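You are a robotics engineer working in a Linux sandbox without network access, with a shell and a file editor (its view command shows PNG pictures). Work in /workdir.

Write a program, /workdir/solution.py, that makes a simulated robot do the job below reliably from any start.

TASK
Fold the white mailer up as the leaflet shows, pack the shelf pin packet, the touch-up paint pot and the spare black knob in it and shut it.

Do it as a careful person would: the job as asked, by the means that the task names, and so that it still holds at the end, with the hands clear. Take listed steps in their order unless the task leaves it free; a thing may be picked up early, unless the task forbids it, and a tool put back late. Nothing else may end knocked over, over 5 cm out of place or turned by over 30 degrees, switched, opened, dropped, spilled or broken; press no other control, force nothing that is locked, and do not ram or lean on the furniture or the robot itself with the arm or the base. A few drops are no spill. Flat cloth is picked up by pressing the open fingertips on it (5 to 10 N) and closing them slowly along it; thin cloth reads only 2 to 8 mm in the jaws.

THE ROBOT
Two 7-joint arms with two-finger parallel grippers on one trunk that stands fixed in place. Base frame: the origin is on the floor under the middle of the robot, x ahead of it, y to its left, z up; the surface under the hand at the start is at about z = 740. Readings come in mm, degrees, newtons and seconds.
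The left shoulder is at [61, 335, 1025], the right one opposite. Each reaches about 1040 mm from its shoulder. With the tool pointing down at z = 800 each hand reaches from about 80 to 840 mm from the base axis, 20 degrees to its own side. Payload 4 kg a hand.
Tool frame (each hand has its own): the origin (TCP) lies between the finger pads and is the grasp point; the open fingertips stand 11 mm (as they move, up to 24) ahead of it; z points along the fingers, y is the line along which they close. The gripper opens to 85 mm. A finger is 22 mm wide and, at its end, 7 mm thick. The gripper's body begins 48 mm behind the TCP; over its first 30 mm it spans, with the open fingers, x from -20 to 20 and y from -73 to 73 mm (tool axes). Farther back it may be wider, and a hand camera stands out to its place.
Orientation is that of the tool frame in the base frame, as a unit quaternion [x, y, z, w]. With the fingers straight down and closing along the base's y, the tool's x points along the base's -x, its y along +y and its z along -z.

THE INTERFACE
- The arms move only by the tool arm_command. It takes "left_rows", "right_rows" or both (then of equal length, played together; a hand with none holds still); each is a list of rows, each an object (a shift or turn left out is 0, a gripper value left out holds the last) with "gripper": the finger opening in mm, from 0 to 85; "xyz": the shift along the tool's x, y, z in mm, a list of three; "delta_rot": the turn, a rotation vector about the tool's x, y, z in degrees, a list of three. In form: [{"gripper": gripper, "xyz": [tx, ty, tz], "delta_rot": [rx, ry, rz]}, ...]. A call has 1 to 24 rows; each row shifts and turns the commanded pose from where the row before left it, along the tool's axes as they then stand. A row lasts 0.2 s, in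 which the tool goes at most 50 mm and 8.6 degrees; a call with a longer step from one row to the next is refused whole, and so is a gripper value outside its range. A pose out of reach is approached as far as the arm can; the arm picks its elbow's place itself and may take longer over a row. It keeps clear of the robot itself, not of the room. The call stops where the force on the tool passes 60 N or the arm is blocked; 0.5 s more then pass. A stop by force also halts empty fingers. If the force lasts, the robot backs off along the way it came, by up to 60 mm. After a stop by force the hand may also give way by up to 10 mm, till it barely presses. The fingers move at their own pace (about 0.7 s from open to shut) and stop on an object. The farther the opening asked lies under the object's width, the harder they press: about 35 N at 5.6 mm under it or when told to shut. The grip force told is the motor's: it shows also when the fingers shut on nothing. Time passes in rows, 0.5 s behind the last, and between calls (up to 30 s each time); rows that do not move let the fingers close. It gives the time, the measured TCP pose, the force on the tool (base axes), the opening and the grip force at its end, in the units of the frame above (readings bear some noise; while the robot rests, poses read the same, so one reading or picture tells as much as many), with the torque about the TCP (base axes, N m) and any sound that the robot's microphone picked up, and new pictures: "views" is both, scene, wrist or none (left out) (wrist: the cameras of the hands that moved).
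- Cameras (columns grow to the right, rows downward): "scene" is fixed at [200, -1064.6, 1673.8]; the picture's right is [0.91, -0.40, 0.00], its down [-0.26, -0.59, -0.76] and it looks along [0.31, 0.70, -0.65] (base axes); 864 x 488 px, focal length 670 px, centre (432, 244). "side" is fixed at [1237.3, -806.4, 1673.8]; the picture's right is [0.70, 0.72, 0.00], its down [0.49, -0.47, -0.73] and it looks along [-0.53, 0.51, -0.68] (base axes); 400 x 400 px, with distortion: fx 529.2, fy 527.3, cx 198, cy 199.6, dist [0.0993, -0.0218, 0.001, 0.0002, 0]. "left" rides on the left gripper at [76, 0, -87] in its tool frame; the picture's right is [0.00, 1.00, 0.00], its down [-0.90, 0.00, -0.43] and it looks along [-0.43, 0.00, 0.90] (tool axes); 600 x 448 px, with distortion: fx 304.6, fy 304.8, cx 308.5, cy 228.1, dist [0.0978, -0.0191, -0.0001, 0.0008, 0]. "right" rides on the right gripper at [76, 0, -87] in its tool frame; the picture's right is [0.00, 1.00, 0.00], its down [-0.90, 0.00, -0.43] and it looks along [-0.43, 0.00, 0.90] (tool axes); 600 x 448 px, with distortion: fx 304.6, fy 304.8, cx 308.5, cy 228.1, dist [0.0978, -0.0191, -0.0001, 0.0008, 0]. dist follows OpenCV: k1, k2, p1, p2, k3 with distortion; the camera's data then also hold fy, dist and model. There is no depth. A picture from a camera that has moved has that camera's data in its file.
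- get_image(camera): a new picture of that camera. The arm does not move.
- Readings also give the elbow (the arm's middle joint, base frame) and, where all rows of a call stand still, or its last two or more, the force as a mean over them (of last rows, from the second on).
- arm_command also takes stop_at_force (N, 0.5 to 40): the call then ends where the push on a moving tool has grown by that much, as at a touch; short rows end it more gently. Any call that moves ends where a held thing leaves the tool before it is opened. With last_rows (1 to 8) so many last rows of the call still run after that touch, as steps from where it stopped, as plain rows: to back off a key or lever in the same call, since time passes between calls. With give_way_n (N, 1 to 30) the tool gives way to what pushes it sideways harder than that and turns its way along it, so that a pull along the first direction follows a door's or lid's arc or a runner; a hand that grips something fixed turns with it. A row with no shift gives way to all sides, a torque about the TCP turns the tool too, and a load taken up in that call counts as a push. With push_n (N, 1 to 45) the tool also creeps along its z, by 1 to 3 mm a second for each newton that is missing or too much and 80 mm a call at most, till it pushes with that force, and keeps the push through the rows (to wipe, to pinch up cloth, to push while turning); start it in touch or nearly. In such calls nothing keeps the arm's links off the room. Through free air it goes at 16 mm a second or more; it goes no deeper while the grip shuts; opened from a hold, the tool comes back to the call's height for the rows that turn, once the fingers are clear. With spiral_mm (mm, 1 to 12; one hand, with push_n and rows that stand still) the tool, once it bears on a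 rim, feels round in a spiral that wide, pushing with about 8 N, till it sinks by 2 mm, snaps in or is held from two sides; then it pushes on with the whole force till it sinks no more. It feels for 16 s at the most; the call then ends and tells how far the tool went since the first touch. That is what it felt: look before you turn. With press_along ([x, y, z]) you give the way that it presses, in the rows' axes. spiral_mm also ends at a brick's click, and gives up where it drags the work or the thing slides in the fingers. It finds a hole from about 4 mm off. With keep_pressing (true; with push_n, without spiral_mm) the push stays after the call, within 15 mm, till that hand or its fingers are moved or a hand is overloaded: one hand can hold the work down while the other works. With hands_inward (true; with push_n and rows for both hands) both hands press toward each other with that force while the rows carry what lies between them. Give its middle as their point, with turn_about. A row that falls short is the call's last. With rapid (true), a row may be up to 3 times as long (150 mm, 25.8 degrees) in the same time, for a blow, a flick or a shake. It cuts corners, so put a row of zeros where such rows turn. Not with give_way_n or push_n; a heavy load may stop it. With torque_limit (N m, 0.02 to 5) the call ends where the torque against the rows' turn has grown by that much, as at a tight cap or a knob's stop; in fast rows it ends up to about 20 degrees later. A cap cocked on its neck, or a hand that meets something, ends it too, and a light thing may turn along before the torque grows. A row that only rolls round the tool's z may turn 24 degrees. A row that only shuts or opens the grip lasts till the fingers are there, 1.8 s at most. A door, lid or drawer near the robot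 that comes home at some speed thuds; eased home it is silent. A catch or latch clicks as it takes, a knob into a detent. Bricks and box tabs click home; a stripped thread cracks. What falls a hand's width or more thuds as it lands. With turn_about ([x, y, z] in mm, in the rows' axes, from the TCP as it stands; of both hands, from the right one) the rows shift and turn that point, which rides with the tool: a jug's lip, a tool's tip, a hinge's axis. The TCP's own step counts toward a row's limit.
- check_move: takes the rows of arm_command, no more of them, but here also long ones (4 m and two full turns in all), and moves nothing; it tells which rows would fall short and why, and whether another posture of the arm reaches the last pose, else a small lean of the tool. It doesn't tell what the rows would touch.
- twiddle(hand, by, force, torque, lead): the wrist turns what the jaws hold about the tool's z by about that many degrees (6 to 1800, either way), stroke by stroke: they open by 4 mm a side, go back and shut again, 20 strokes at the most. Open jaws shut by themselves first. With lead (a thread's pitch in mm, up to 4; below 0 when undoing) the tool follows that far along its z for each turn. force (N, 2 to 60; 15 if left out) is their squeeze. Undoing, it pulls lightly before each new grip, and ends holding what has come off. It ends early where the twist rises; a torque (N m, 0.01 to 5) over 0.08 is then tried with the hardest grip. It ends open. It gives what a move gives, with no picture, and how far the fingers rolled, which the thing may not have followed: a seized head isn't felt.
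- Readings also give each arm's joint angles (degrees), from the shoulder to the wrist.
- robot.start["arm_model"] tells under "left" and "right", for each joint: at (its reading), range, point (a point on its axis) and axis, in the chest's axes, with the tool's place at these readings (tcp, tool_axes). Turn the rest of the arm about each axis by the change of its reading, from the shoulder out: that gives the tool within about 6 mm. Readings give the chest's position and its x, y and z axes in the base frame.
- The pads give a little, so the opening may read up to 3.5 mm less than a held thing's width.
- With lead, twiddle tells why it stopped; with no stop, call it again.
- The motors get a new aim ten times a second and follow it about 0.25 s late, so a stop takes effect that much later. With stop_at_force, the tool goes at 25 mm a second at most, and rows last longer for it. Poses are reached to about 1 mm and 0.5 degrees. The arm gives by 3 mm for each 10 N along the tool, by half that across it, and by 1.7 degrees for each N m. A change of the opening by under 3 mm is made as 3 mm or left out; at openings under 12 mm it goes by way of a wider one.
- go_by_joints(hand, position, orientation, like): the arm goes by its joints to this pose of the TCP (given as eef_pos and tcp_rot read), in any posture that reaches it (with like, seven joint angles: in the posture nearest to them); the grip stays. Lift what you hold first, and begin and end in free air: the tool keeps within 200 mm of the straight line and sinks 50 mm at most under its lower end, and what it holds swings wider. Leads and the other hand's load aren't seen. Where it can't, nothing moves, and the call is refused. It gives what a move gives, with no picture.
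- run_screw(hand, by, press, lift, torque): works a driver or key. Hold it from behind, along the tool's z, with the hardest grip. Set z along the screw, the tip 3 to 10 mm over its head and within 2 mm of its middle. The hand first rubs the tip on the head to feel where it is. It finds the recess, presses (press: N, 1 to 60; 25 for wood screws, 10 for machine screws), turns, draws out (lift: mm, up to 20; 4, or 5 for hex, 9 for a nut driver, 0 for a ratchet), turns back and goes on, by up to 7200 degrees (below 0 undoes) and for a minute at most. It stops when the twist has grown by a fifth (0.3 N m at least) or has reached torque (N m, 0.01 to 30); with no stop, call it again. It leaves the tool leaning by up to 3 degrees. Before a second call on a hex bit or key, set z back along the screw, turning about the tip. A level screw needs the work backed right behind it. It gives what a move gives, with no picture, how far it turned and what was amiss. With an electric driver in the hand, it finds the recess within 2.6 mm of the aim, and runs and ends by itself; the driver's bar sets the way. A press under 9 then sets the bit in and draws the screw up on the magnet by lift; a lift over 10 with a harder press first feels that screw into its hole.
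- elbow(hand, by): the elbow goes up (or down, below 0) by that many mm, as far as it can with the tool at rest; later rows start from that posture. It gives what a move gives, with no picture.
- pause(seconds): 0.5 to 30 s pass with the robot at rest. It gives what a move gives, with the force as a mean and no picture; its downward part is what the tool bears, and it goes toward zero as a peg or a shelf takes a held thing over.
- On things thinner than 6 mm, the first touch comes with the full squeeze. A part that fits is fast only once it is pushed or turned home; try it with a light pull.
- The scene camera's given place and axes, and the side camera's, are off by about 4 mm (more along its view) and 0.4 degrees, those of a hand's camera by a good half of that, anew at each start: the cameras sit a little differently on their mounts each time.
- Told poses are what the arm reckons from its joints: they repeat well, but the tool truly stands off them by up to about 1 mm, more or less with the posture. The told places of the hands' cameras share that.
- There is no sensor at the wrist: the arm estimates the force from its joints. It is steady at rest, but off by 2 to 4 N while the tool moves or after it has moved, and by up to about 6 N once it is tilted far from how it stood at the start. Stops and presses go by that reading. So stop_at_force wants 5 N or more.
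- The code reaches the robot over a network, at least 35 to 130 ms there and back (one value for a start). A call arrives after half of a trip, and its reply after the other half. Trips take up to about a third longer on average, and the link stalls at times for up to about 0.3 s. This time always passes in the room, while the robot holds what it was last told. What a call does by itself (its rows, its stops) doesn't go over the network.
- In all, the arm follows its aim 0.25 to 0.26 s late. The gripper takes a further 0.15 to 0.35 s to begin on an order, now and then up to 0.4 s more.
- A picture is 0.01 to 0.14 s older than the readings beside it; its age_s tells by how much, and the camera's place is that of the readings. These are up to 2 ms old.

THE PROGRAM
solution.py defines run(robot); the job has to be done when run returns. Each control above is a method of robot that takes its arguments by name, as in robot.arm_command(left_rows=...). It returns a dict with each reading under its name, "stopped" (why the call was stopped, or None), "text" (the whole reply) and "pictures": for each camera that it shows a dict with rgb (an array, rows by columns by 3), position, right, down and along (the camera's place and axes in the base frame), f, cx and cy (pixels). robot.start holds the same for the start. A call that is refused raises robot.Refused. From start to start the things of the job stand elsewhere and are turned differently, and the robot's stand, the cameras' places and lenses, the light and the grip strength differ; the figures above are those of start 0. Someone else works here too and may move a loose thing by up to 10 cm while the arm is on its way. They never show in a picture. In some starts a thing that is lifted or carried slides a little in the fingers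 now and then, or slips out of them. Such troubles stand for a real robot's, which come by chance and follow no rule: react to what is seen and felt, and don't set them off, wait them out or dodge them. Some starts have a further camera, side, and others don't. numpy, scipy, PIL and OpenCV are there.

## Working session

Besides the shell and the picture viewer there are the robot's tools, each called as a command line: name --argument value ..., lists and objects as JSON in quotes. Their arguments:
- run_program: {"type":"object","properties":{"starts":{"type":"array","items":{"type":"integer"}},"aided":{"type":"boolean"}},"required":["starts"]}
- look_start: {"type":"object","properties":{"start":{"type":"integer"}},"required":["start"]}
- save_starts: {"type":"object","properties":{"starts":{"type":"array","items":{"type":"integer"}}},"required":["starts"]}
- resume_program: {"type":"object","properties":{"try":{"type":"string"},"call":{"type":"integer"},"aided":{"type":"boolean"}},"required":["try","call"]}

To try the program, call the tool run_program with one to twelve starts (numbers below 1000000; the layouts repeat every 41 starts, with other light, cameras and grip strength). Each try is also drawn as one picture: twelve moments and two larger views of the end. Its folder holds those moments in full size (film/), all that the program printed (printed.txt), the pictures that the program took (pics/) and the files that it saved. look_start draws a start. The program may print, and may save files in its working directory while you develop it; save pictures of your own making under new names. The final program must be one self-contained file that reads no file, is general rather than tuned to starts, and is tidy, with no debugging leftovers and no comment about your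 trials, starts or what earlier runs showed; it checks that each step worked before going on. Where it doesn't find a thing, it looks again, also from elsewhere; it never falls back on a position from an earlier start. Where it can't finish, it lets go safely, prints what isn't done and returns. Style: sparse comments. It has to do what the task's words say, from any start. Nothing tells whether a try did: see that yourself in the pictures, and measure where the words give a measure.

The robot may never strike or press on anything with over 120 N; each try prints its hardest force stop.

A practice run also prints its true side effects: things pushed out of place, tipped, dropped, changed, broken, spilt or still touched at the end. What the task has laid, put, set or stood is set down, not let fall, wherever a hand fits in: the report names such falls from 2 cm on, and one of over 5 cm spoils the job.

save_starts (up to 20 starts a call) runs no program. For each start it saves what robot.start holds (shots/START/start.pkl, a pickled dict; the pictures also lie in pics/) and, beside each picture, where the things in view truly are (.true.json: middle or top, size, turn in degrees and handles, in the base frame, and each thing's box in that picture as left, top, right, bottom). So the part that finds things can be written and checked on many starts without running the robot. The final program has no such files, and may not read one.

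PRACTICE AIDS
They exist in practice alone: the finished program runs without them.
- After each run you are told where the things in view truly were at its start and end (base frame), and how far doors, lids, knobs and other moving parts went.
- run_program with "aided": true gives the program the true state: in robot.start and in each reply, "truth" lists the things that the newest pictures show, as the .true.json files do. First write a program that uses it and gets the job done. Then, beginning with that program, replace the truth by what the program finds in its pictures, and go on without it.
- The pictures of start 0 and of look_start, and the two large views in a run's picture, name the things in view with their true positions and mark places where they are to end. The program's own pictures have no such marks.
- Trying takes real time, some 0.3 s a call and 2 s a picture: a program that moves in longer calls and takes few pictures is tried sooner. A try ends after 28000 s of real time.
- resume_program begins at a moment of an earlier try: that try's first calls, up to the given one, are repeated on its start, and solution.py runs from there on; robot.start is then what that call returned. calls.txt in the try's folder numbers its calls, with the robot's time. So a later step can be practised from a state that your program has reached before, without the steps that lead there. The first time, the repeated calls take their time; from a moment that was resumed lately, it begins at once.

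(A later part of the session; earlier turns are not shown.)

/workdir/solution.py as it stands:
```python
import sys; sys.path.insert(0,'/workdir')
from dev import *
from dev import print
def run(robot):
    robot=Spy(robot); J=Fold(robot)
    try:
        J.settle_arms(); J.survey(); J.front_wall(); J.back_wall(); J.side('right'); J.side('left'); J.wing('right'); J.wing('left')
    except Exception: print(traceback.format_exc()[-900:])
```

run_program --starts '[0]' --aided true

```text
start 0: the program ran to its end; ended at 152 s after 58 calls; force stops 0; side effects: none; picture: runs/047_start0/film.png
truly, at the start (base frame, mm): white mailer middle [521.0, -255.0, 741.0], turned -112.0 degrees; shelf pin packet middle [543.0, 25.0, 750.0], turned 117.0 degrees; white mailer inside top [525.0, -257.0, 743.0], turned -112.0 degrees; touch-up paint pot middle [624.0, 34.0, 755.0], turned -65.0 degrees; spare black knob middle [468.0, -2.0, 752.0], turned -15.0 degrees; white mailer right front ear middle [401.0, -325.0, 741.0], turned to -0.0 degrees (shut 90.0, open 0.0); white mailer right outer wall middle [476.0, -364.0, 741.0], turned to -0.0 degrees (shut 90.0, open 0.0); white mailer right wall top middle [464.0, -395.0, 741.0], turned to 0.0 degrees (shut 90.0, open 0.0); white mailer right inner wall middle [451.0, -425.0, 741.0], turned to 0.0 degrees (shut 90.0, open 0.0); white mailer front wall middle [442.0, -223.0, 741.0], turned to 0.0 degrees (shut 90.0, open 0.0); white mailer right back ear middle [557.0, -389.0, 741.0], turned to 0.0 degrees (shut 90.0, open 0.0); white mailer left front ear middle [484.0, -121.0, 741.0], turned to -0.0 degrees (shut 90.0, open 0.0); white mailer back wall middle [601.0, -288.0, 741.0], turned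 to -0.0 degrees (shut 90.0, open 0.0); white mailer left inner wall middle [590.0, -86.0, 741.0], turned to 0.0 degrees (shut 90.0, open 0.0); white mailer left wall top middle [578.0, -116.0, 741.0], turned to 0.0 degrees (shut 90.0, open 0.0); white mailer right lid wing middle [642.0, -412.0, 741.0], turned to 0.0 degrees (shut 90.0, open 0.0)
truly, at the end (base frame, mm): white mailer middle [558.0, -208.0, 741.0], turned 180.0 degrees; shelf pin packet middle [543.0, 25.0, 750.0], turned 117.0 degrees; white mailer inside top [558.0, -212.0, 743.0], turned 180.0 degrees; touch-up paint pot middle [624.0, 34.0, 755.0], turned -65.0 degrees; spare black knob middle [468.0, -2.0, 752.0], turned -15.0 degrees; white mailer right front ear middle [449.0, -122.0, 742.0], turned to 0.2 degrees (shut 90.0, open 0.0); white mailer front wall middle [559.0, -122.0, 742.0], turned to 1.1 degrees (shut 90.0, open 0.0); white mailer right outer wall middle [440.0, -207.0, 742.0], turned to 0.1 degrees (shut 90.0, open 0.0); white mailer right wall top middle [408.0, -207.0, 742.0], turned to -0.0 degrees (shut 90.0, open 0.0); white mailer right inner wall middle [375.0, -207.0, 742.0], turned to -0.0 degrees (shut 90.0, open 0.0); white mailer right back ear middle [448.0, -292.0, 742.0], turned to 0.4 degrees (shut 90.0, open 0.0); white mailer back wall middle [558.0, -294.0, 742.0], turned to 0.0 degrees (shut 90.0, open 0.0); white mailer left front ear middle [669.0, -123.0, 742.0], turned to 0.2 degrees (shut 90.0, open 0.0); white mailer left outer wall middle [676.0, -208.0, 742.0], turned to 0.0 degrees (shut 90.0, open 0.0); white mailer left wall top middle [709.0, -208.0, 742.0], turned to 0.7 degrees (shut 90.0, open 0.0); white mailer left back ear middle [668.0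, -293.0, 742.0], turned to 1.0 degrees (shut 90.0, open 0.0)
truly, parts that move: white mailer right front ear turns from 90 (shut) to 0 (open) degrees: -0 at the start, -0 to 0.2 on the way, 0.2 at the end; white mailer right outer wall turns from 90 (shut) to 0 (open) degrees: -0 at the start, -0.1 to 0.1 on the way, 0.1 at the end; white mailer right wall top turns from 90 (shut) to 0 (open) degrees: 0 at the start, 0 to 0 on the way, -0 at the end; white mailer right inner wall turns from 90 (shut) to 0 (open) degrees: 0 at the start, 0 to 0 on the way, -0 at the end; white mailer front wall turns from 90 (shut) to 0 (open) degrees: 0 at the start, 0 to 1.6 on the way, 1.1 at the end; white mailer right back ear turns from 90 (shut) to 0 (open) degrees: 0 at the start, 0 to 0.4 on the way, 0.4 at the end; white mailer left front ear turns from 90 (shut) to 0 (open) degrees: -0 at the start, -0 to 0.3 on the way, 0.2 at the end; white mailer back wall turns from 90 (shut) to 0 (open) degrees: -0 at the start, -0.1 to 4.6 on the way, 0 at the end
```

```bash
cd /workdir; ./L
```

```text
#15 survey near 380 521,-255,-112 q0.98 | err [ 0.3  0.1 -0.4] 
    {'shelf pin packet': array([544.,  25.]), 'paint pot': array([624.,  34.]), 'black knob': array([469.,  -1.])}
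   lag #19 lay_out/drag left [-1.9 -0.  -8.6] 2 [  31   62  -14   61    3   36 -127]
   lag #19 lay_out/drag right [-6.7  4.3 -7.8] 1 [-38  44 -33 119  -4  15 -72]
   lag #20 lay_out/travel left [ 1.3 -0.2 -6.1] 1 [-17  19 -48  93   6  69 -31]
   lag #21 look/travel right [-1.7  1.9 -7.1] 1 [-57   9 -69 110  12  48 -11]
#23 lay_out 523,-202,-156 q0.98 | err [ 0.5  0.7 -0. ] 
   lag #24 drag/travel left [-1.5  0.3 -7.5] 2 [  30   54  -13   80    2   25 -128]
   lag #24 drag/travel right [ -5.4   4.8 -11.1] 1 [-45  50 -31 101  -1  32 -65]
#33 lay_out 556,-186,179 q0.97 | err [0.7 0.9 0.2] 
#54 front_wall 559,-207,180 q0.97 front=0 | err [ 1.5  1.2 -0.1] 
Traceback (most recent call last):
  File "solution.py", line 7, in run
    J.settle_arms(); J.survey(); J.front_wall(); J.back_wall(); J.side('right'); J.side('left'); J.wing('right'); J.wing('left')
                                                 ~~~~~~~~~~~^^
  File "/workdir/src/h_fold.py", line 119, in back_wall
    self.take_front_wall('left')
    ~~~~~~~~~~~~~~~~~~~~^^^^^^^^
  File "/workdir/src/h_fold.py", line 157, in take_front_wall
    self.pinch(hand, self.wall_grip(hand, self.box))
    ~~~~~~~~~~^^^^^^^^^^^^^^^^^^^^^^^^^^^^^^^^^^^^^^
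  File "/workdir/src/h_fold.py", line 151, in pinch
    raise Failed('the card is not between the fingers')
dev.Failed: the card is not between the fingers
```

```bash
cd /workdir && ls && wc -l src/*.py dev.py solution.py && cat src/a_geom.py src/b_arms.py
```

```text
L
M
P
R
__pycache__
dev.py
g.py
geo.py
kin.py
lib.py
maps.py
mont.py
pics
pv.py
rect.py
runs
shots
solution.py
src
start0
tab.py
tab2.py
tmp
  104 src/a_geom.py
  142 src/b_arms.py
   87 src/c_view.py
  166 src/d_mailer.py
  118 src/e_things.py
   64 src/f_route.py
  113 src/g_bench.py
  278 src/h_fold.py
   62 dev.py
    8 solution.py
 1142 total
import math
import re

import cv2
import numpy as np
from scipy import ndimage, optimize
from scipy.spatial.transform import Rotation

HANDS = ('left', 'right')
EX, EY, UP = np.eye(3)
TABLE = 740


class Failed(Exception):
    pass


def vec(*a):
    return np.array(a, float)


def sind(a):
    return np.sin(np.radians(a))


def cosd(a):
    return np.cos(np.radians(a))


def wrap(a):
    return (a + 180) % 360 - 180


def turn(axis, degrees):
    return Rotation.from_rotvec(np.radians(degrees) * np.asarray(axis, float)).as_matrix()


def heading(a):
    return vec(cosd(a), sind(a), 0)


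def bearing_of(way):
    return math.degrees(math.atan2(way[1], way[0]))


def aim(camera, toward=0, lean=0):
    """Hand attitude: the bearing of its camera, and a lean of its body toward a bearing."""
    return vec(camera, -lean * sind(toward), lean * cosd(toward))


def matrix(att):
    upright = np.column_stack([heading(att[0]), heading(att[0] - 90), -UP])
    return turn([att[1], att[2], 0], 1) @ upright


def attitude(R):
    axis = np.cross(UP, -R[:, 2])
    size = np.linalg.norm(axis)
    tilt = axis / max(size, 1e-9) * math.degrees(math.atan2(size, -R[2, 2]))
    x = turn(tilt, -1) @ R[:, 0]
    return vec(bearing_of(x), tilt[0], tilt[1])


def turned(att, *turns):
    R = matrix(att)
    for axis, degrees in turns:
        R = turn(axis, degrees) @ R
    return attitude(R)


TCP = vec(0, 0, 0)
TIP = vec(0, 0, 24)


class Spot:
    """A point of the hand (tool frame) at a place, with an attitude and an opening."""

    def __init__(self, at, att, point=TIP, grip=None):
        self.at, self.att = np.asarray(at, float), np.asarray(att, float)
        self.point, self.grip = np.asarray(point, float), grip

    def moved(self, by, grip=None):
        return Spot(self.at + by, self.att, self.point, self.grip if grip is None else grip)

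    def place_of(self, point):
        return self.at + (point - self.point) @ matrix(self.att).T


class Frame:
    """An upright frame on the table."""

    def __init__(self, x, y, z, yaw):
        self.origin, self.yaw = vec(x, y, z), yaw
        self.axes = turn(UP, yaw)

    def out(self, p):
        return np.asarray(p, float) @ self.axes.T + self.origin

    def into(self, p):
        return (np.asarray(p, float) - self.origin) @ self.axes

    def spot(self, at, att, point=TIP, grip=None):
        tilt = self.axes[:2, :2] @ att[1:]
        return Spot(self.out(at), vec(att[0] + self.yaw, *tilt), point, grip)


SIDE = {'left': 1, 'right': -1}
OTHER = {'left': 'right', 'right': 'left'}
SHOULDER = {hand: vec(61, 335 * side, 1025) for hand, side in SIDE.items()}
REACH = 700
SHUT = 4


def sole(att):
    """How far the lowest corner of the shut fingertips lies under their middle."""
    R = matrix(att)
    return 11 * abs(R[2, 0]) + 9.5 * abs(R[2, 1])


def fingertip(opening):
    """How far the fingertips stand ahead of the TCP."""
    return math.sqrt(57.5 ** 2 - (opening / 2 - 5.7) ** 2) - 33


def stretch(hand, spot):
    """From the shoulder to the wrist."""
    return spot.at + matrix(spot.att) @ (vec(0, 0, -310) - spot.point) - SHOULDER[hand]


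def reachable(hand, spot):
    """A spot in free air, drawn toward the shoulder as far as the arm needs."""
    arm = stretch(hand, spot)
    excess = 1 - math.sqrt(max(REACH ** 2 - arm[2] ** 2, 0)) / max(np.hypot(*arm[:2]), 1)
    return spot.moved(-max(excess, 0) * vec(*arm[:2], 0))


def unwound(hand, att):
    """The same attitude with its roll inside the range of that wrist."""
    least = 135 * SIDE[hand]
    return vec((att[0] - least) % 360 + least, att[1], att[2])


class Arms:
    """Turns spots into rows and keeps track of what each hand was told."""

    def __init__(self, robot):
        self.robot, self.now, self.clicks = robot, robot.start, 0
        self.pos, self.att = {}, {}
        for hand in HANDS:
            self.adopt(hand)

    def measured(self, hand):
        return np.array(self.now[hand + '_eef_pos']), Rotation.from_quat(self.now[hand + '_tcp_rot']).as_matrix()

    def adopt(self, hand):
        self.pos[hand], R = self.measured(hand)
        self.att[hand] = unwound(hand, attitude(R))

    def told(self, hand, point=TIP):
        return self.pos[hand] + matrix(self.att[hand]) @ point

    def where(self, hand, point=TIP):
        p, R = self.measured(hand)
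        return p + R @ point

    def force(self, hand):
        return np.array(self.now[hand + '_force'])

    def width(self, hand):
        return self.now[hand + '_gripper_width']

    def shifted(self, hand, by, grip=None):
        return Spot(self.pos[hand] + by, self.att[hand], TCP, grip)

    def path(self, hand, spots, step, swing):
        p, att, poses = self.pos[hand], self.att[hand], []
        for s in spots:
            a0, a1, p0 = att, unwound(hand, s.att), p + matrix(att) @ s.point
            angle = abs(a1[0] - a0[0]) + np.linalg.norm(a1[1:] - a0[1:])
            way = np.linalg.norm(s.at - p0) + np.radians(angle) * np.linalg.norm(s.point)
            n = max(1, math.ceil(way / step - 1e-6), math.ceil(angle / swing - 1e-6))
            for t in np.arange(1, n + 1) / n:
                att = a0 + t * (a1 - a0)
                p = p0 + t * (s.at - p0) - matrix(att) @ s.point
                poses.append((p, att, s.grip))
        return poses

    def rows(self, hand, poses):
        p, R, rows = self.pos[hand], matrix(self.att[hand]), []
        for q, att, grip in poses:
            Q = matrix(att)
            rows.append({'xyz': (R.T @ (q - p)).tolist(),
                         'delta_rot': np.degrees(Rotation.from_matrix(R.T @ Q).as_rotvec()).tolist()})
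            if grip is not None:
                rows[-1]['gripper'] = float(grip)
            p, R = q, Q
        return rows

    def move(self, ways, step=40, swing=8, carrying=False, **options):
        """ways: spots by hand. Returns True where a touch that was asked for ended the move."""
        paths = {h: self.path(h, spots, step, swing) for h, spots in ways.items()}
        for _ in range(30):
            if not any(paths.values()):
                return False
            n = min(24, max(map(len, paths.values())))
            parts = {h: (p + p[-1:] * n)[:n] for h, p in paths.items() if p}
            before = {h: (self.pos[h], self.att[h], None) for h in HANDS}
            self.note(self.robot.arm_command(**{h + '_rows': self.rows(h, p) for h, p in parts.items()}, **options))
            text = self.now['text']
            if self.now['stopped']:
                for h in HANDS:
                    self.adopt(h)
                row = re.search(r'stopped in row (\d+).*left the tool', text)
                if not row and 'stop_at_force' in options:
                    return True
                if not row or carrying:
                    raise Failed(self.now['stopped'])
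                # Card that was only being pushed counted as held: go on, with the other hand's press restored.
                for h in HANDS:
                    rest = paths[h][min(int(row[1]), len(paths[h])) - 1:] if paths.get(h) else [before[h]]
                    paths[h] = self.rejoin(h, rest)
                continue
            for h, part in parts.items():
                self.pos[h], self.att[h] = part[-1][:2]
                paths[h] = paths[h][n:]
                if f'{h} hand out of reach' in text:
                    self.adopt(h)
                    if np.linalg.norm(self.pos[h] - part[-1][0]) > 15:
                        raise Failed(f'out of reach of the {h} hand')
                    paths[h] = paths[h] and self.rejoin(h, paths[h])
        raise Failed('a move did not end')

    def rejoin(self, hand, poses):
        p, att, grip = poses[0]
        return self.path(hand, [Spot(p, att, TCP, grip)], 6, 4) + poses[1:]

    def note(self, reply):
        self.now = reply
        self.clicks += sum(sounds.count('click') for sounds in re.findall(r'heard: (.*)', reply['text']))

    def wait(self, seconds):
        self.note(self.robot.pause(seconds=seconds))

    def press(self, hand, force):
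        self.note(self.robot.arm_command(**{hand + '_rows': [{'xyz': [0, 0, 0]}] * 8}, push_n=force))
        self.adopt(hand)
```

```bash
cd /workdir && cat src/g_bench.py src/h_fold.py
```

```text
PARK = {'left': vec(400, 400, 1060), 'right': vec(400, -540, 1060)}
POSTURE = [-19, 16, -45, 86, 11, 82, -26]


class Bench:
    """What is known of the table, and the moves that find it out."""

    def __init__(self, robot):
        self.robot, self.arms = robot, Arms(robot)
        self.error = {hand: np.zeros(6) for hand in HANDS}
        self.box, self.folds, self.table, self.things = None, {}, None, {}

    def go(self, hand, *spots, **options):
        return self.arms.move({hand: list(spots)}, **options)

    def lift(self, hand, by=50):
        self.go(hand, self.arms.shifted(hand, UP * 15), step=5)
        self.go(hand, reachable(hand, self.arms.shifted(hand, UP * by)))

    def mailer(self):
        return slabs(self.box, self.folds)

    def travel(self, ways):
        """Each hand goes to its spot over the top of everything."""
        clear = max([TABLE + 50] + [slab[:, 2].max() for slab in self.mailer()]) + 45 if self.box else TABLE + 280
        routes = {}
        for hand, spot in ways.items():
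            start, end = self.arms.told(hand), spot.place_of(TIP)
            over = [Spot([*start[:2], max(start[2], clear)], self.arms.att[hand]),
                    Spot([*end[:2], max(end[2], clear)], spot.att, grip=spot.grip)]
            routes[hand] = [reachable(hand, s) for s in over] + [spot]
        self.arms.move(routes)

    def park(self, *hands):
        away = [hand for hand in hands if np.linalg.norm(self.arms.pos[hand] - PARK[hand]) > 10]
        self.travel({hand: Spot(PARK[hand], aim(0), TCP) for hand in away})

    def settle_arms(self):
        """Both arms take the elbow-up posture from which all later moves start."""
        waiting = ['right', 'left', 'right', 'left']
        while waiting:
            hand = waiting.pop(0)
            try:
                self.arms.note(self.robot.go_by_joints(hand=hand, position=PARK[hand].tolist(),
                                                       orientation=[1, 0, 0, 0], like=POSTURE))
                waiting = [h for h in waiting if h != hand]
            except self.robot.Refused:
                self.go(hand, Spot(PARK[hand], self.arms.att[hand], TCP))
            self.arms.adopt(hand)

    def view(self, hand):
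        self.arms.wait(0.5)
        return View(hand, self.robot.get_image(camera=hand)['pictures'][hand], self.arms, self.error)

    def look(self, hand, target, bearing=None, height=400):
        if bearing is None:
            bearing = bearing_of(target[:2] - SHOULDER[hand][:2])
        eye = vec(*target[:2], TABLE + height) - 0.18 * height * heading(bearing)
        self.travel({hand: reachable(hand, Spot(eye, aim(bearing, bearing + 180, 20), CAMERA, SHUT))})
        return self.view(hand)

    def look_round(self, looks):
        views = []
        for hand, x, y, bearing in looks:
            self.park(OTHER[hand])
            views.append(self.look(hand, vec(x, y), bearing, 450))
        return views

    def survey(self):
        """Finds the flat mailer and the things, and trues the hand cameras on the mailer's outline."""
        views = []
        for looks in ([('right', 650, -330, -15), ('right', 560, -200, 85), ('left', 560, -40, -100), ('left', 680, 40, 0)],
                      [('left', 480, 150, 20), ('left', 760, 170, -20), ('right', 480, -250, 30), ('right', 760, -150, 20)]):
            views += self.look_round(looks)
            box = search_mailer(views, {}, vec(560, -150, TABLE), 300, range(0, 360, 4))
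            box, _, share = fit_mailer(views, box, {}, calibrate=True)
            if share > 0.7:
                self.box = box
                self.table = Table(views, self.mailer())
                self.things = find_things(views, list(SOLIDS), self.mailer(), self.table)
                if len(self.things) == len(SOLIDS):
                    return
        if not self.box:
            raise Failed('the mailer was not found')

    def read_mailer(self, views, panels=(), radius=120, swing=40):
        """Updates the mailer's place and the folds of the named panels. Returns whether the views bear them out."""
        box, folds = self.box, dict(self.folds)
        for _ in range(2):
            for name in panels:
                folds[name] = gauge(views, box, {**folds, name: self.folds[name]}, name)
            last, box = box, search_mailer(views, folds, box.origin, radius, box.yaw + np.arange(-swing, swing + 1, 4))
            box, folds, share = fit_mailer(views, box, folds)
            if not panels or np.linalg.norm(box.origin - last.origin) < 6:
                break
        if share > 0.6:
            self.box, self.folds = box, folds
        return share > 0.6

    def inspect(self, hand, *panels, at=(0, 0), height=400, bearing=None):
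        """One hand looks at the mailer, from other sides too where that is not enough."""
        target = self.box.out([*at, 0])
        views = [self.look(hand, target, bearing, height)]
        if self.read_mailer(views, panels):
            return views
        ahead = bearing_of(target - SHOULDER[hand])
        for swing in (35, -35):
            views.append(self.look(hand, target, ahead + swing, 450))
            if self.read_mailer(views, panels, 240, 180):
                return views
        raise Failed('the mailer was not found again')


class Fold(Bench):
    """The folds, in the mailer's frame: X to its right, Y toward the lid."""
    held = None

    def router(self):
        return Router(self.table, self.things, self.folds)

    def flat_wishes(self, *zones):
        near = self.table.near
        return (near + 165, near + 180, 625), (-260, -130, 40), zones

    def stroke(self, router, frames, ends):
        """Fingertip spots that drag the mailer by two of its points through as many of the frames as they can."""
        start, table, pivot = self.box, self.table, (ends[0] + ends[1]) / 2
        stroke = []
        for frame in [start] + frames:
            # The card slips under the fingers, so they go farther than it has to.
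            middle = start.out(pivot) + (frame.out(pivot) - start.out(pivot)) / 0.8
            tips = middle + (ends - pivot) @ turn(UP, start.yaw + (frame.yaw - start.yaw) / 0.68).T
            if abs(wrap(bearing_of(tips[0] - tips[1]) - 90)) > 52 or np.linalg.norm(tips - start.out(ends), axis=1).max() > 150:
                break
            atts = [aim(90 * SIDE[hand], 120 * SIDE[hand], 24) for hand in HANDS]
            spots = {hand: Spot(tip + UP * sole(att), att, grip=SHUT) for hand, tip, att in zip(HANDS, tips, atts)}
            if (min(table.at(table.inside, tips)) < 18 or min(table.at(table.cloth, tips)) < 12
                    or min(table.at(table.standing, tips)) < 70 or max(table.at(router.solid, tips)) > 0
                    or any(np.linalg.norm(stretch(hand, spot)) > REACH for hand, spot in spots.items())):
                break
            stroke.append(spots)
        return stroke

    def drag(self, router, frames):
        """Two fingertips drag the flat mailer. They press near panel corners, where it turns most easily."""
        points = [vec(*p, 3) for p in whole((72, -88), (76, -46), (76, 46), (62, 112), (60, 205), (104, -76), (104, 76), (135, 0))]
        pairs = [np.array([p, q]) for p in points for q in points if 155 < np.linalg.norm(p - q) < 300]
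        pairs.sort(key=lambda ends: np.linalg.norm(ends.mean(0) - 50 * EY) - 0.5 * np.linalg.norm(ends[0] - ends[1]))
        stroke = max((self.stroke(router, frames, ends) for ends in pairs), key=len)
        if len(stroke) < 2:
            raise Failed('there is no room to drag the mailer')
        self.travel({hand: stroke[0][hand].moved(15 * UP) for hand in HANDS})
        self.arms.move({hand: [stroke[0][hand].moved(-5 * UP)] for hand in HANDS}, step=6)
        self.arms.move({hand: [spots[hand].moved(-5 * UP) for spots in stroke[:1] * 4 + stroke] for hand in HANDS},
                       step=12, push_n=14)
        for hand in HANDS:
            self.arms.adopt(hand)
        self.arms.move({hand: [self.arms.shifted(hand, 20 * UP)] for hand in HANDS}, step=6)

    def lay_out(self):
        """Drags the flat mailer till its lid points to the right and its front edge is free."""
        wishes = self.flat_wishes((patch(-8, 68, -158, -100), 3, 0.3), (patch(-20, 60, 265, 322), 3, 0.03))
        for strokes in range(14):
            router = self.router()
            if abs(wrap(self.box.yaw - 180)) < 7 and router.gain(self.box, 180, *wishes) < 40 + 10 * strokes:
                return
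            self.drag(router, router.way(self.box, 180, *wishes))
            self.travel({'left': self.aside('left')})
            self.inspect('right', at=(0, 60))
        raise Failed('the flat mailer could not be turned')

    def aside(self, hand):
        return Spot([430, self.box.origin[1] + 400 * SIDE[hand], TABLE + 280], aim(0, 90 * SIDE[hand], 10), grip=SHUT)

    def hold_down(self, hand, x, y, att, deep=9, draw=0):
        S, z = self.box.spot, 3 + sole(att)
        self.go(hand, S([x, y + draw, z + 70], att, grip=SHUT), S([x, y + draw, z + 20], att))
        self.go(hand, S([x, y, z - deep], att), step=6)

    def scoop(self, hand, x, edge):
        """One finger lifts the edge by friction, the other steps under it. The camera faces the lid."""
        S, out = self.box.spot, np.sign(edge)
        first, second = vec(-11 * out, 23.75, 22.5), vec(-11 * out, -23.75, 22.5)

        def att(yaw, roll, lean):
            return turned(aim(90 - out * yaw), (EY, -roll), (EX, -out * lean))

        def at(outward, z, dx=23.75):
            return [x + dx, edge + out * outward, z]

        level = att(5, 0, 0)
        self.go(hand, S(at(10, 80), level, first, 40), S(at(10, 12), level, first))
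        self.go(hand, S(at(10, -1.5), level, first), S(at(-6, -1.5), level, first), S(at(-7, 15), level, first),
                S(at(-8, 32), level, first), S(at(-8, 32), att(5, 12, 0), first), S(at(-7, 32), att(5, 12, 45), first),
                S(at(-5, 32), att(-8, 12, 45), first), S(at(-14, 18, -23.75), att(-8, 0, 45), second),
                S(at(-14, 18, -23.75), att(0, 0, 45), second), step=4, swing=5)
        self.go(hand, *[S(at(inward, 18, 0), att(0, 0, 45), vec(-11 * out, 0, 24), SHUT) for inward in (-14, -17, -20, -22)])

    def wall_spot(self, out, x, angle, radius, lean):
        """The fingertip's upper edge on the outer face of the front (-1) or back (1) wall."""
        return self.box.spot([x, out * (56.5 + radius * cosd(angle) + 1.5 * sind(angle)),
                              1.5 + radius * sind(angle) - 1.5 * cosd(angle)],
                             aim(90, 90 * out, lean), vec(-11 * out, 0, 24))

    def push_wall(self, hand, out, x, angles, radius, leans, step=10):
        radii, leans = radius - np.interp(angles, [30, 90], [10, 0]), np.interp(angles, [90, 140], leans)
        self.go(hand, *[self.wall_spot(out, x, *place) for place in zip(angles, radii, leans)], step=step)

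    def front_wall(self):
        """Creases are bent well past upright and held there, as the card springs back."""
        if self.folds.get('front', 0) < 30:
            self.lay_out()
        S = self.box.spot
        self.travel({'left': S([30, -135, 150], aim(90), grip=40), 'right': S([30, 170, 150], aim(90), grip=SHUT)})
        self.hold_down('right', 30, 170, aim(90))
        self.scoop('left', 30, -114.8)
        self.lift('right')
        self.hold_down('right', -30, 10, aim(90, 90, 25), 11, draw=10)
        self.push_wall('left', -1, 30, np.linspace(30, 151, 17), 49, (45, 30))
        self.folds['front'] = 85
        self.arms.wait(9)
        self.push_wall('left', -1, 30, np.linspace(142, 55, 9), 49, (45, 30), step=15)
        self.arms.move({h: [self.arms.shifted(h, UP * 15), self.arms.shifted(h, UP * 110)] for h in HANDS}, step=15)
        self.travel({'right': self.aside('right')})
        self.inspect('left', 'front')

    def back_wall(self):
        wishes = self.flat_wishes((patch(-20, 60, 265, 322), 3, 1))
        if self.folds.get('back', 0) < 30 and self.router().gain(self.box, 180, *wishes) > 60:
            self.take_front_wall('left')
            self.slide('left', self.router().way(self.box, 180, *wishes))
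            self.let_go('left')
            self.inspect('left')
        S, leaning = self.box.spot, aim(90, 0, 38)
        self.travel({'left': S([20, -15, 110], leaning, grip=SHUT), 'right': S([20, 290, 120], aim(90), grip=40)})
        self.hold_down('left', 20, -15, leaning, 13)
        self.scoop('right', 20, 278)
        self.lift('left', 20)
        self.hold_down('left', 140, 0, leaning, 15)
        self.folds.update(back=92, lid=0.1, tuck=0.1)
        self.push_wall('right', 1, 20, np.linspace(10, 100, 19), 205, (45, 45), step=20)
        self.push_wall('right', 1, 20, np.linspace(95, 68, 6), 205, (52, 52), step=20)
        self.push_wall('right', 1, 50, np.linspace(68, 158, 13), 80, (52, 32), step=14)
        self.arms.wait(20)
        self.push_wall('right', 1, 50, np.linspace(150, 60, 10), 80, (52, 32), step=20)
        self.go('right', self.wall_spot(1, 50, 40, 170, 40))
        self.lift('left', 120)
        self.park('right')
        self.inspect('left', 'back')

    def wall_grip(self, hand, box, back=0, roll=0, grip=None):
        """Hand astride the front wall, leaning to its own side; roll raises the other side of the mailer."""
        side = SIDE[hand]
        rolled, pivot = turn(EY, side * roll), vec(side * 150, 0, 0)
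        att = turned(aim(90 + 90 * side, 90 - 90 * side, 35), (EY, side * roll))
        at = vec(side * (42 + back * sind(35)), -56.5, 32.5 + back * cosd(35))
        return box.spot(pivot + rolled @ (at - pivot), att, TIP, grip)

    def pinch(self, hand, spot):
        self.go(hand, spot.moved(0, grip=0))
        if not 0.8 < self.arms.width(hand) < 7:
            raise Failed('the card is not between the fingers')

    def take_front_wall(self, hand):
        self.travel({hand: self.wall_grip(hand, self.box, back=130, grip=30)})
        self.go(hand, self.wall_grip(hand, self.box, back=40))
        self.go(hand, self.wall_grip(hand, self.box), step=10)
        self.pinch(hand, self.wall_grip(hand, self.box))
        self.held = self.box

    def slide(self, hand, frames):
        way = [self.wall_grip(hand, frame).moved(1.5 * UP) for frame in frames]
        self.box = self.held = frames[-1]
        self.go(hand, *way, self.wall_grip(hand, self.held), step=20, swing=5, carrying=True)

    def let_go(self, hand):
        self.go(hand, self.wall_grip(hand, self.held, grip=24))
        self.go(hand, *[self.wall_grip(hand, self.held, back) for back in (50, 150)], step=20)

    def flap_spot(self, hinge, angle, clear=0):
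        """Fingertip on the outer face of an ear or wing folded by angle about its upright hinge."""
        side, end = np.sign(hinge[:2])
        along = vec(side * cosd(angle), -end * sind(angle), 0)
        normal = vec(side * sind(angle), end * cosd(angle), 0)
        bearing = 90 - 90 * side + side * end * np.interp(angle, [30, 150], [20, -20])
        att = aim(bearing, bearing, 42)
        R = matrix(att)
        reach = 11 * abs(R[:, 0] @ normal) + 9.5 * abs(R[:, 1] @ normal)
        return self.box.spot(hinge + 34 * along + (1.5 + reach + clear) * normal, att, grip=SHUT)

    def fold_flap(self, hand, name, hinge, most):
        outward = self.box.axes @ vec(SIDE[hand], 0, 0)
        start = self.flap_spot(hinge, -10, 30)
        self.travel({hand: start.moved(50 * outward + 100 * UP)})
        self.go(hand, start.moved(20 * outward))
        self.go(hand, self.flap_spot(hinge, -10, 15), *[self.flap_spot(hinge, a) for a in np.linspace(0, most, 13)], step=10)
        self.folds[name] = 95
        self.arms.wait(7)
        self.go(hand, *[self.flap_spot(hinge, a) for a in np.linspace(145, 70, 6)], step=12)
        self.go(hand, self.arms.shifted(hand, 80 * outward + 60 * UP))

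    def roll_in(self, hand):
        """Raises the side wall and rolls its inner half over the ears."""
        side, holder = SIDE[hand], OTHER[hand]

        def at(outward, z, lean, grip=SHUT):
            point = vec(0, side * (grip / 2 + 3.75), fingertip(grip))
            return self.box.spot([side * outward, 0, z], aim(270, 90 - 90 * side, lean), point, grip)

        def rising(a, grip):
            return at(88.3 + 106 * cosd(a) + 6 * sind(a), 1.5 + 106 * sind(a) - 6 * cosd(a), 45, grip)

        def rolling(a):
            return at(85 - 45 * sind(a) + 6 * cosd(a), 60 + 45 * cosd(a) + 3 * sind(a), np.interp(a, [20, 110], [45, 5]), 52)

        self.travel({hand: at(245, 110, 45)})
        self.go(holder, *[self.wall_grip(holder, self.held, roll=r) for r in (2, 4, 6, 8)], carrying=True)
        self.go(hand, at(240, 22, 45))
        self.go(hand, at(192, 22, 45), step=10)
        self.go(holder, self.wall_grip(holder, self.held), step=5, swing=2)
        self.go(hand, *[rising(a, SHUT) for a in range(20, 61, 8)], *[rising(60, 52)] * 3,
                *[rising(a, 52) for a in range(68, 101, 8)], *[rolling(a) for a in range(30, 121, 10)], step=10)
        self.go(hand, *[self.box.spot([side * (93 - grip / 2), 0, z], aim(270), grip=grip)
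                        for grip, z in ((44, 29), (36, 23), (28, 18), (20, 16))], step=3, swing=2)

    def lock_wall(self, hand):
        """Squeezes the doubled wall and presses on its top till both tabs have clicked."""
        def at(y, z, grip=None):
            return self.box.spot([SIDE[hand] * 85, y, z], aim(270), grip=grip)

        clicks = self.arms.clicks
        for y in (0, 25, -25):
            self.go(hand, at(0, 16), step=10)
            self.go(hand, at(0, 16, 0))
            self.go(hand, at(0, 16, 24))
            self.go(hand, at(0, 80), step=20)
            self.go(hand, at(y, 80, SHUT), at(y, 80), at(y, 80), at(y, 80))
            self.go(hand, at(y, 57), step=3)
            self.arms.press(hand, 24)
            self.go(hand, at(y, 80), step=6)
            if self.arms.clicks >= clicks + 2:
                break
            self.go(hand, *[at(0, 80, 30)] * 4)

    def side(self, hand):
        """Ears and wall of one side, while the other hand holds the front wall."""
        side, holder, near = SIDE[hand], OTHER[hand], self.table.near
        zones = [(patch(side * 200, side * 265, -30, 30), 3, 0), (patch(side * 85, side * 165, -130, 130), 2, 0),
                 (patch(side * 100, side * 320, -190, 60), 0.15, 0), (patch(side * -40, side * -85, -95, -50), 2, 0)]
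        self.travel({hand: self.aside(hand)})
        self.take_front_wall(holder)
        self.slide(holder, self.router().way(self.box, 90, (near + 90, near + 110, 545), (-330, -180, -20), zones))
        ears = [('ear', side, end) for end in (-1, 1)]
        for tries in range(4):
            self.inspect(hand, *[ear for ear in ears if ear in self.folds], at=(side * 110, 0), height=360)
            if np.linalg.norm(self.box.origin - self.held.origin) > 15 or abs(wrap(self.box.yaw - self.held.yaw)) > 8:
                raise Failed('the mailer slipped')
            flat = [ear for ear in ears if self.folds.get(ear, 0) < 50]
            if not flat:
                break
            if tries == 3:
                raise Failed('an ear would not stay in')
            for ear in flat:
                self.fold_flap(hand, ear, vec(side * 85, ear[2] * 58, 18), 165 if ear[2] > 0 else 160)
        self.roll_in(hand)
        self.folds.update({name: 90 for name in ears + [(part, side) for part in SIDE_WALL]})
        self.lock_wall(hand)
        self.let_go(holder)
        self.travel({holder: self.aside(holder)})
        self.inspect(hand, ('outer', side))

    def lid_grip(self, hand, back=0, grip=None):
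        """Hand astride the upright lid and its tuck flap, leaning to its own side."""
        side = SIDE[hand]
        return self.box.spot([side * (40 + back * sind(35)), 57.5, 163 + back * cosd(35)],
                             aim(90 + 90 * side, 90 - 90 * side, 35), TIP, grip)

    def wing(self, hand):
        holder, name = OTHER[hand], ('wing', SIDE[hand])
        self.travel({hand: self.aside(hand)})
        self.travel({holder: self.lid_grip(holder, 130, 50)})
        self.go(holder, self.lid_grip(holder, 90))
        self.go(holder, self.lid_grip(holder), step=15)
        self.pinch(holder, self.lid_grip(holder))
        self.fold_flap(hand, name, vec(SIDE[hand] * 77, 57.5, 128), 165)
        self.go(holder, self.lid_grip(holder, grip=30))
        self.go(holder, self.lid_grip(holder, 90), self.lid_grip(holder, 150), step=20)
        self.travel({holder: self.aside(holder)})
        self.inspect(hand, name, at=(0, -40))
```

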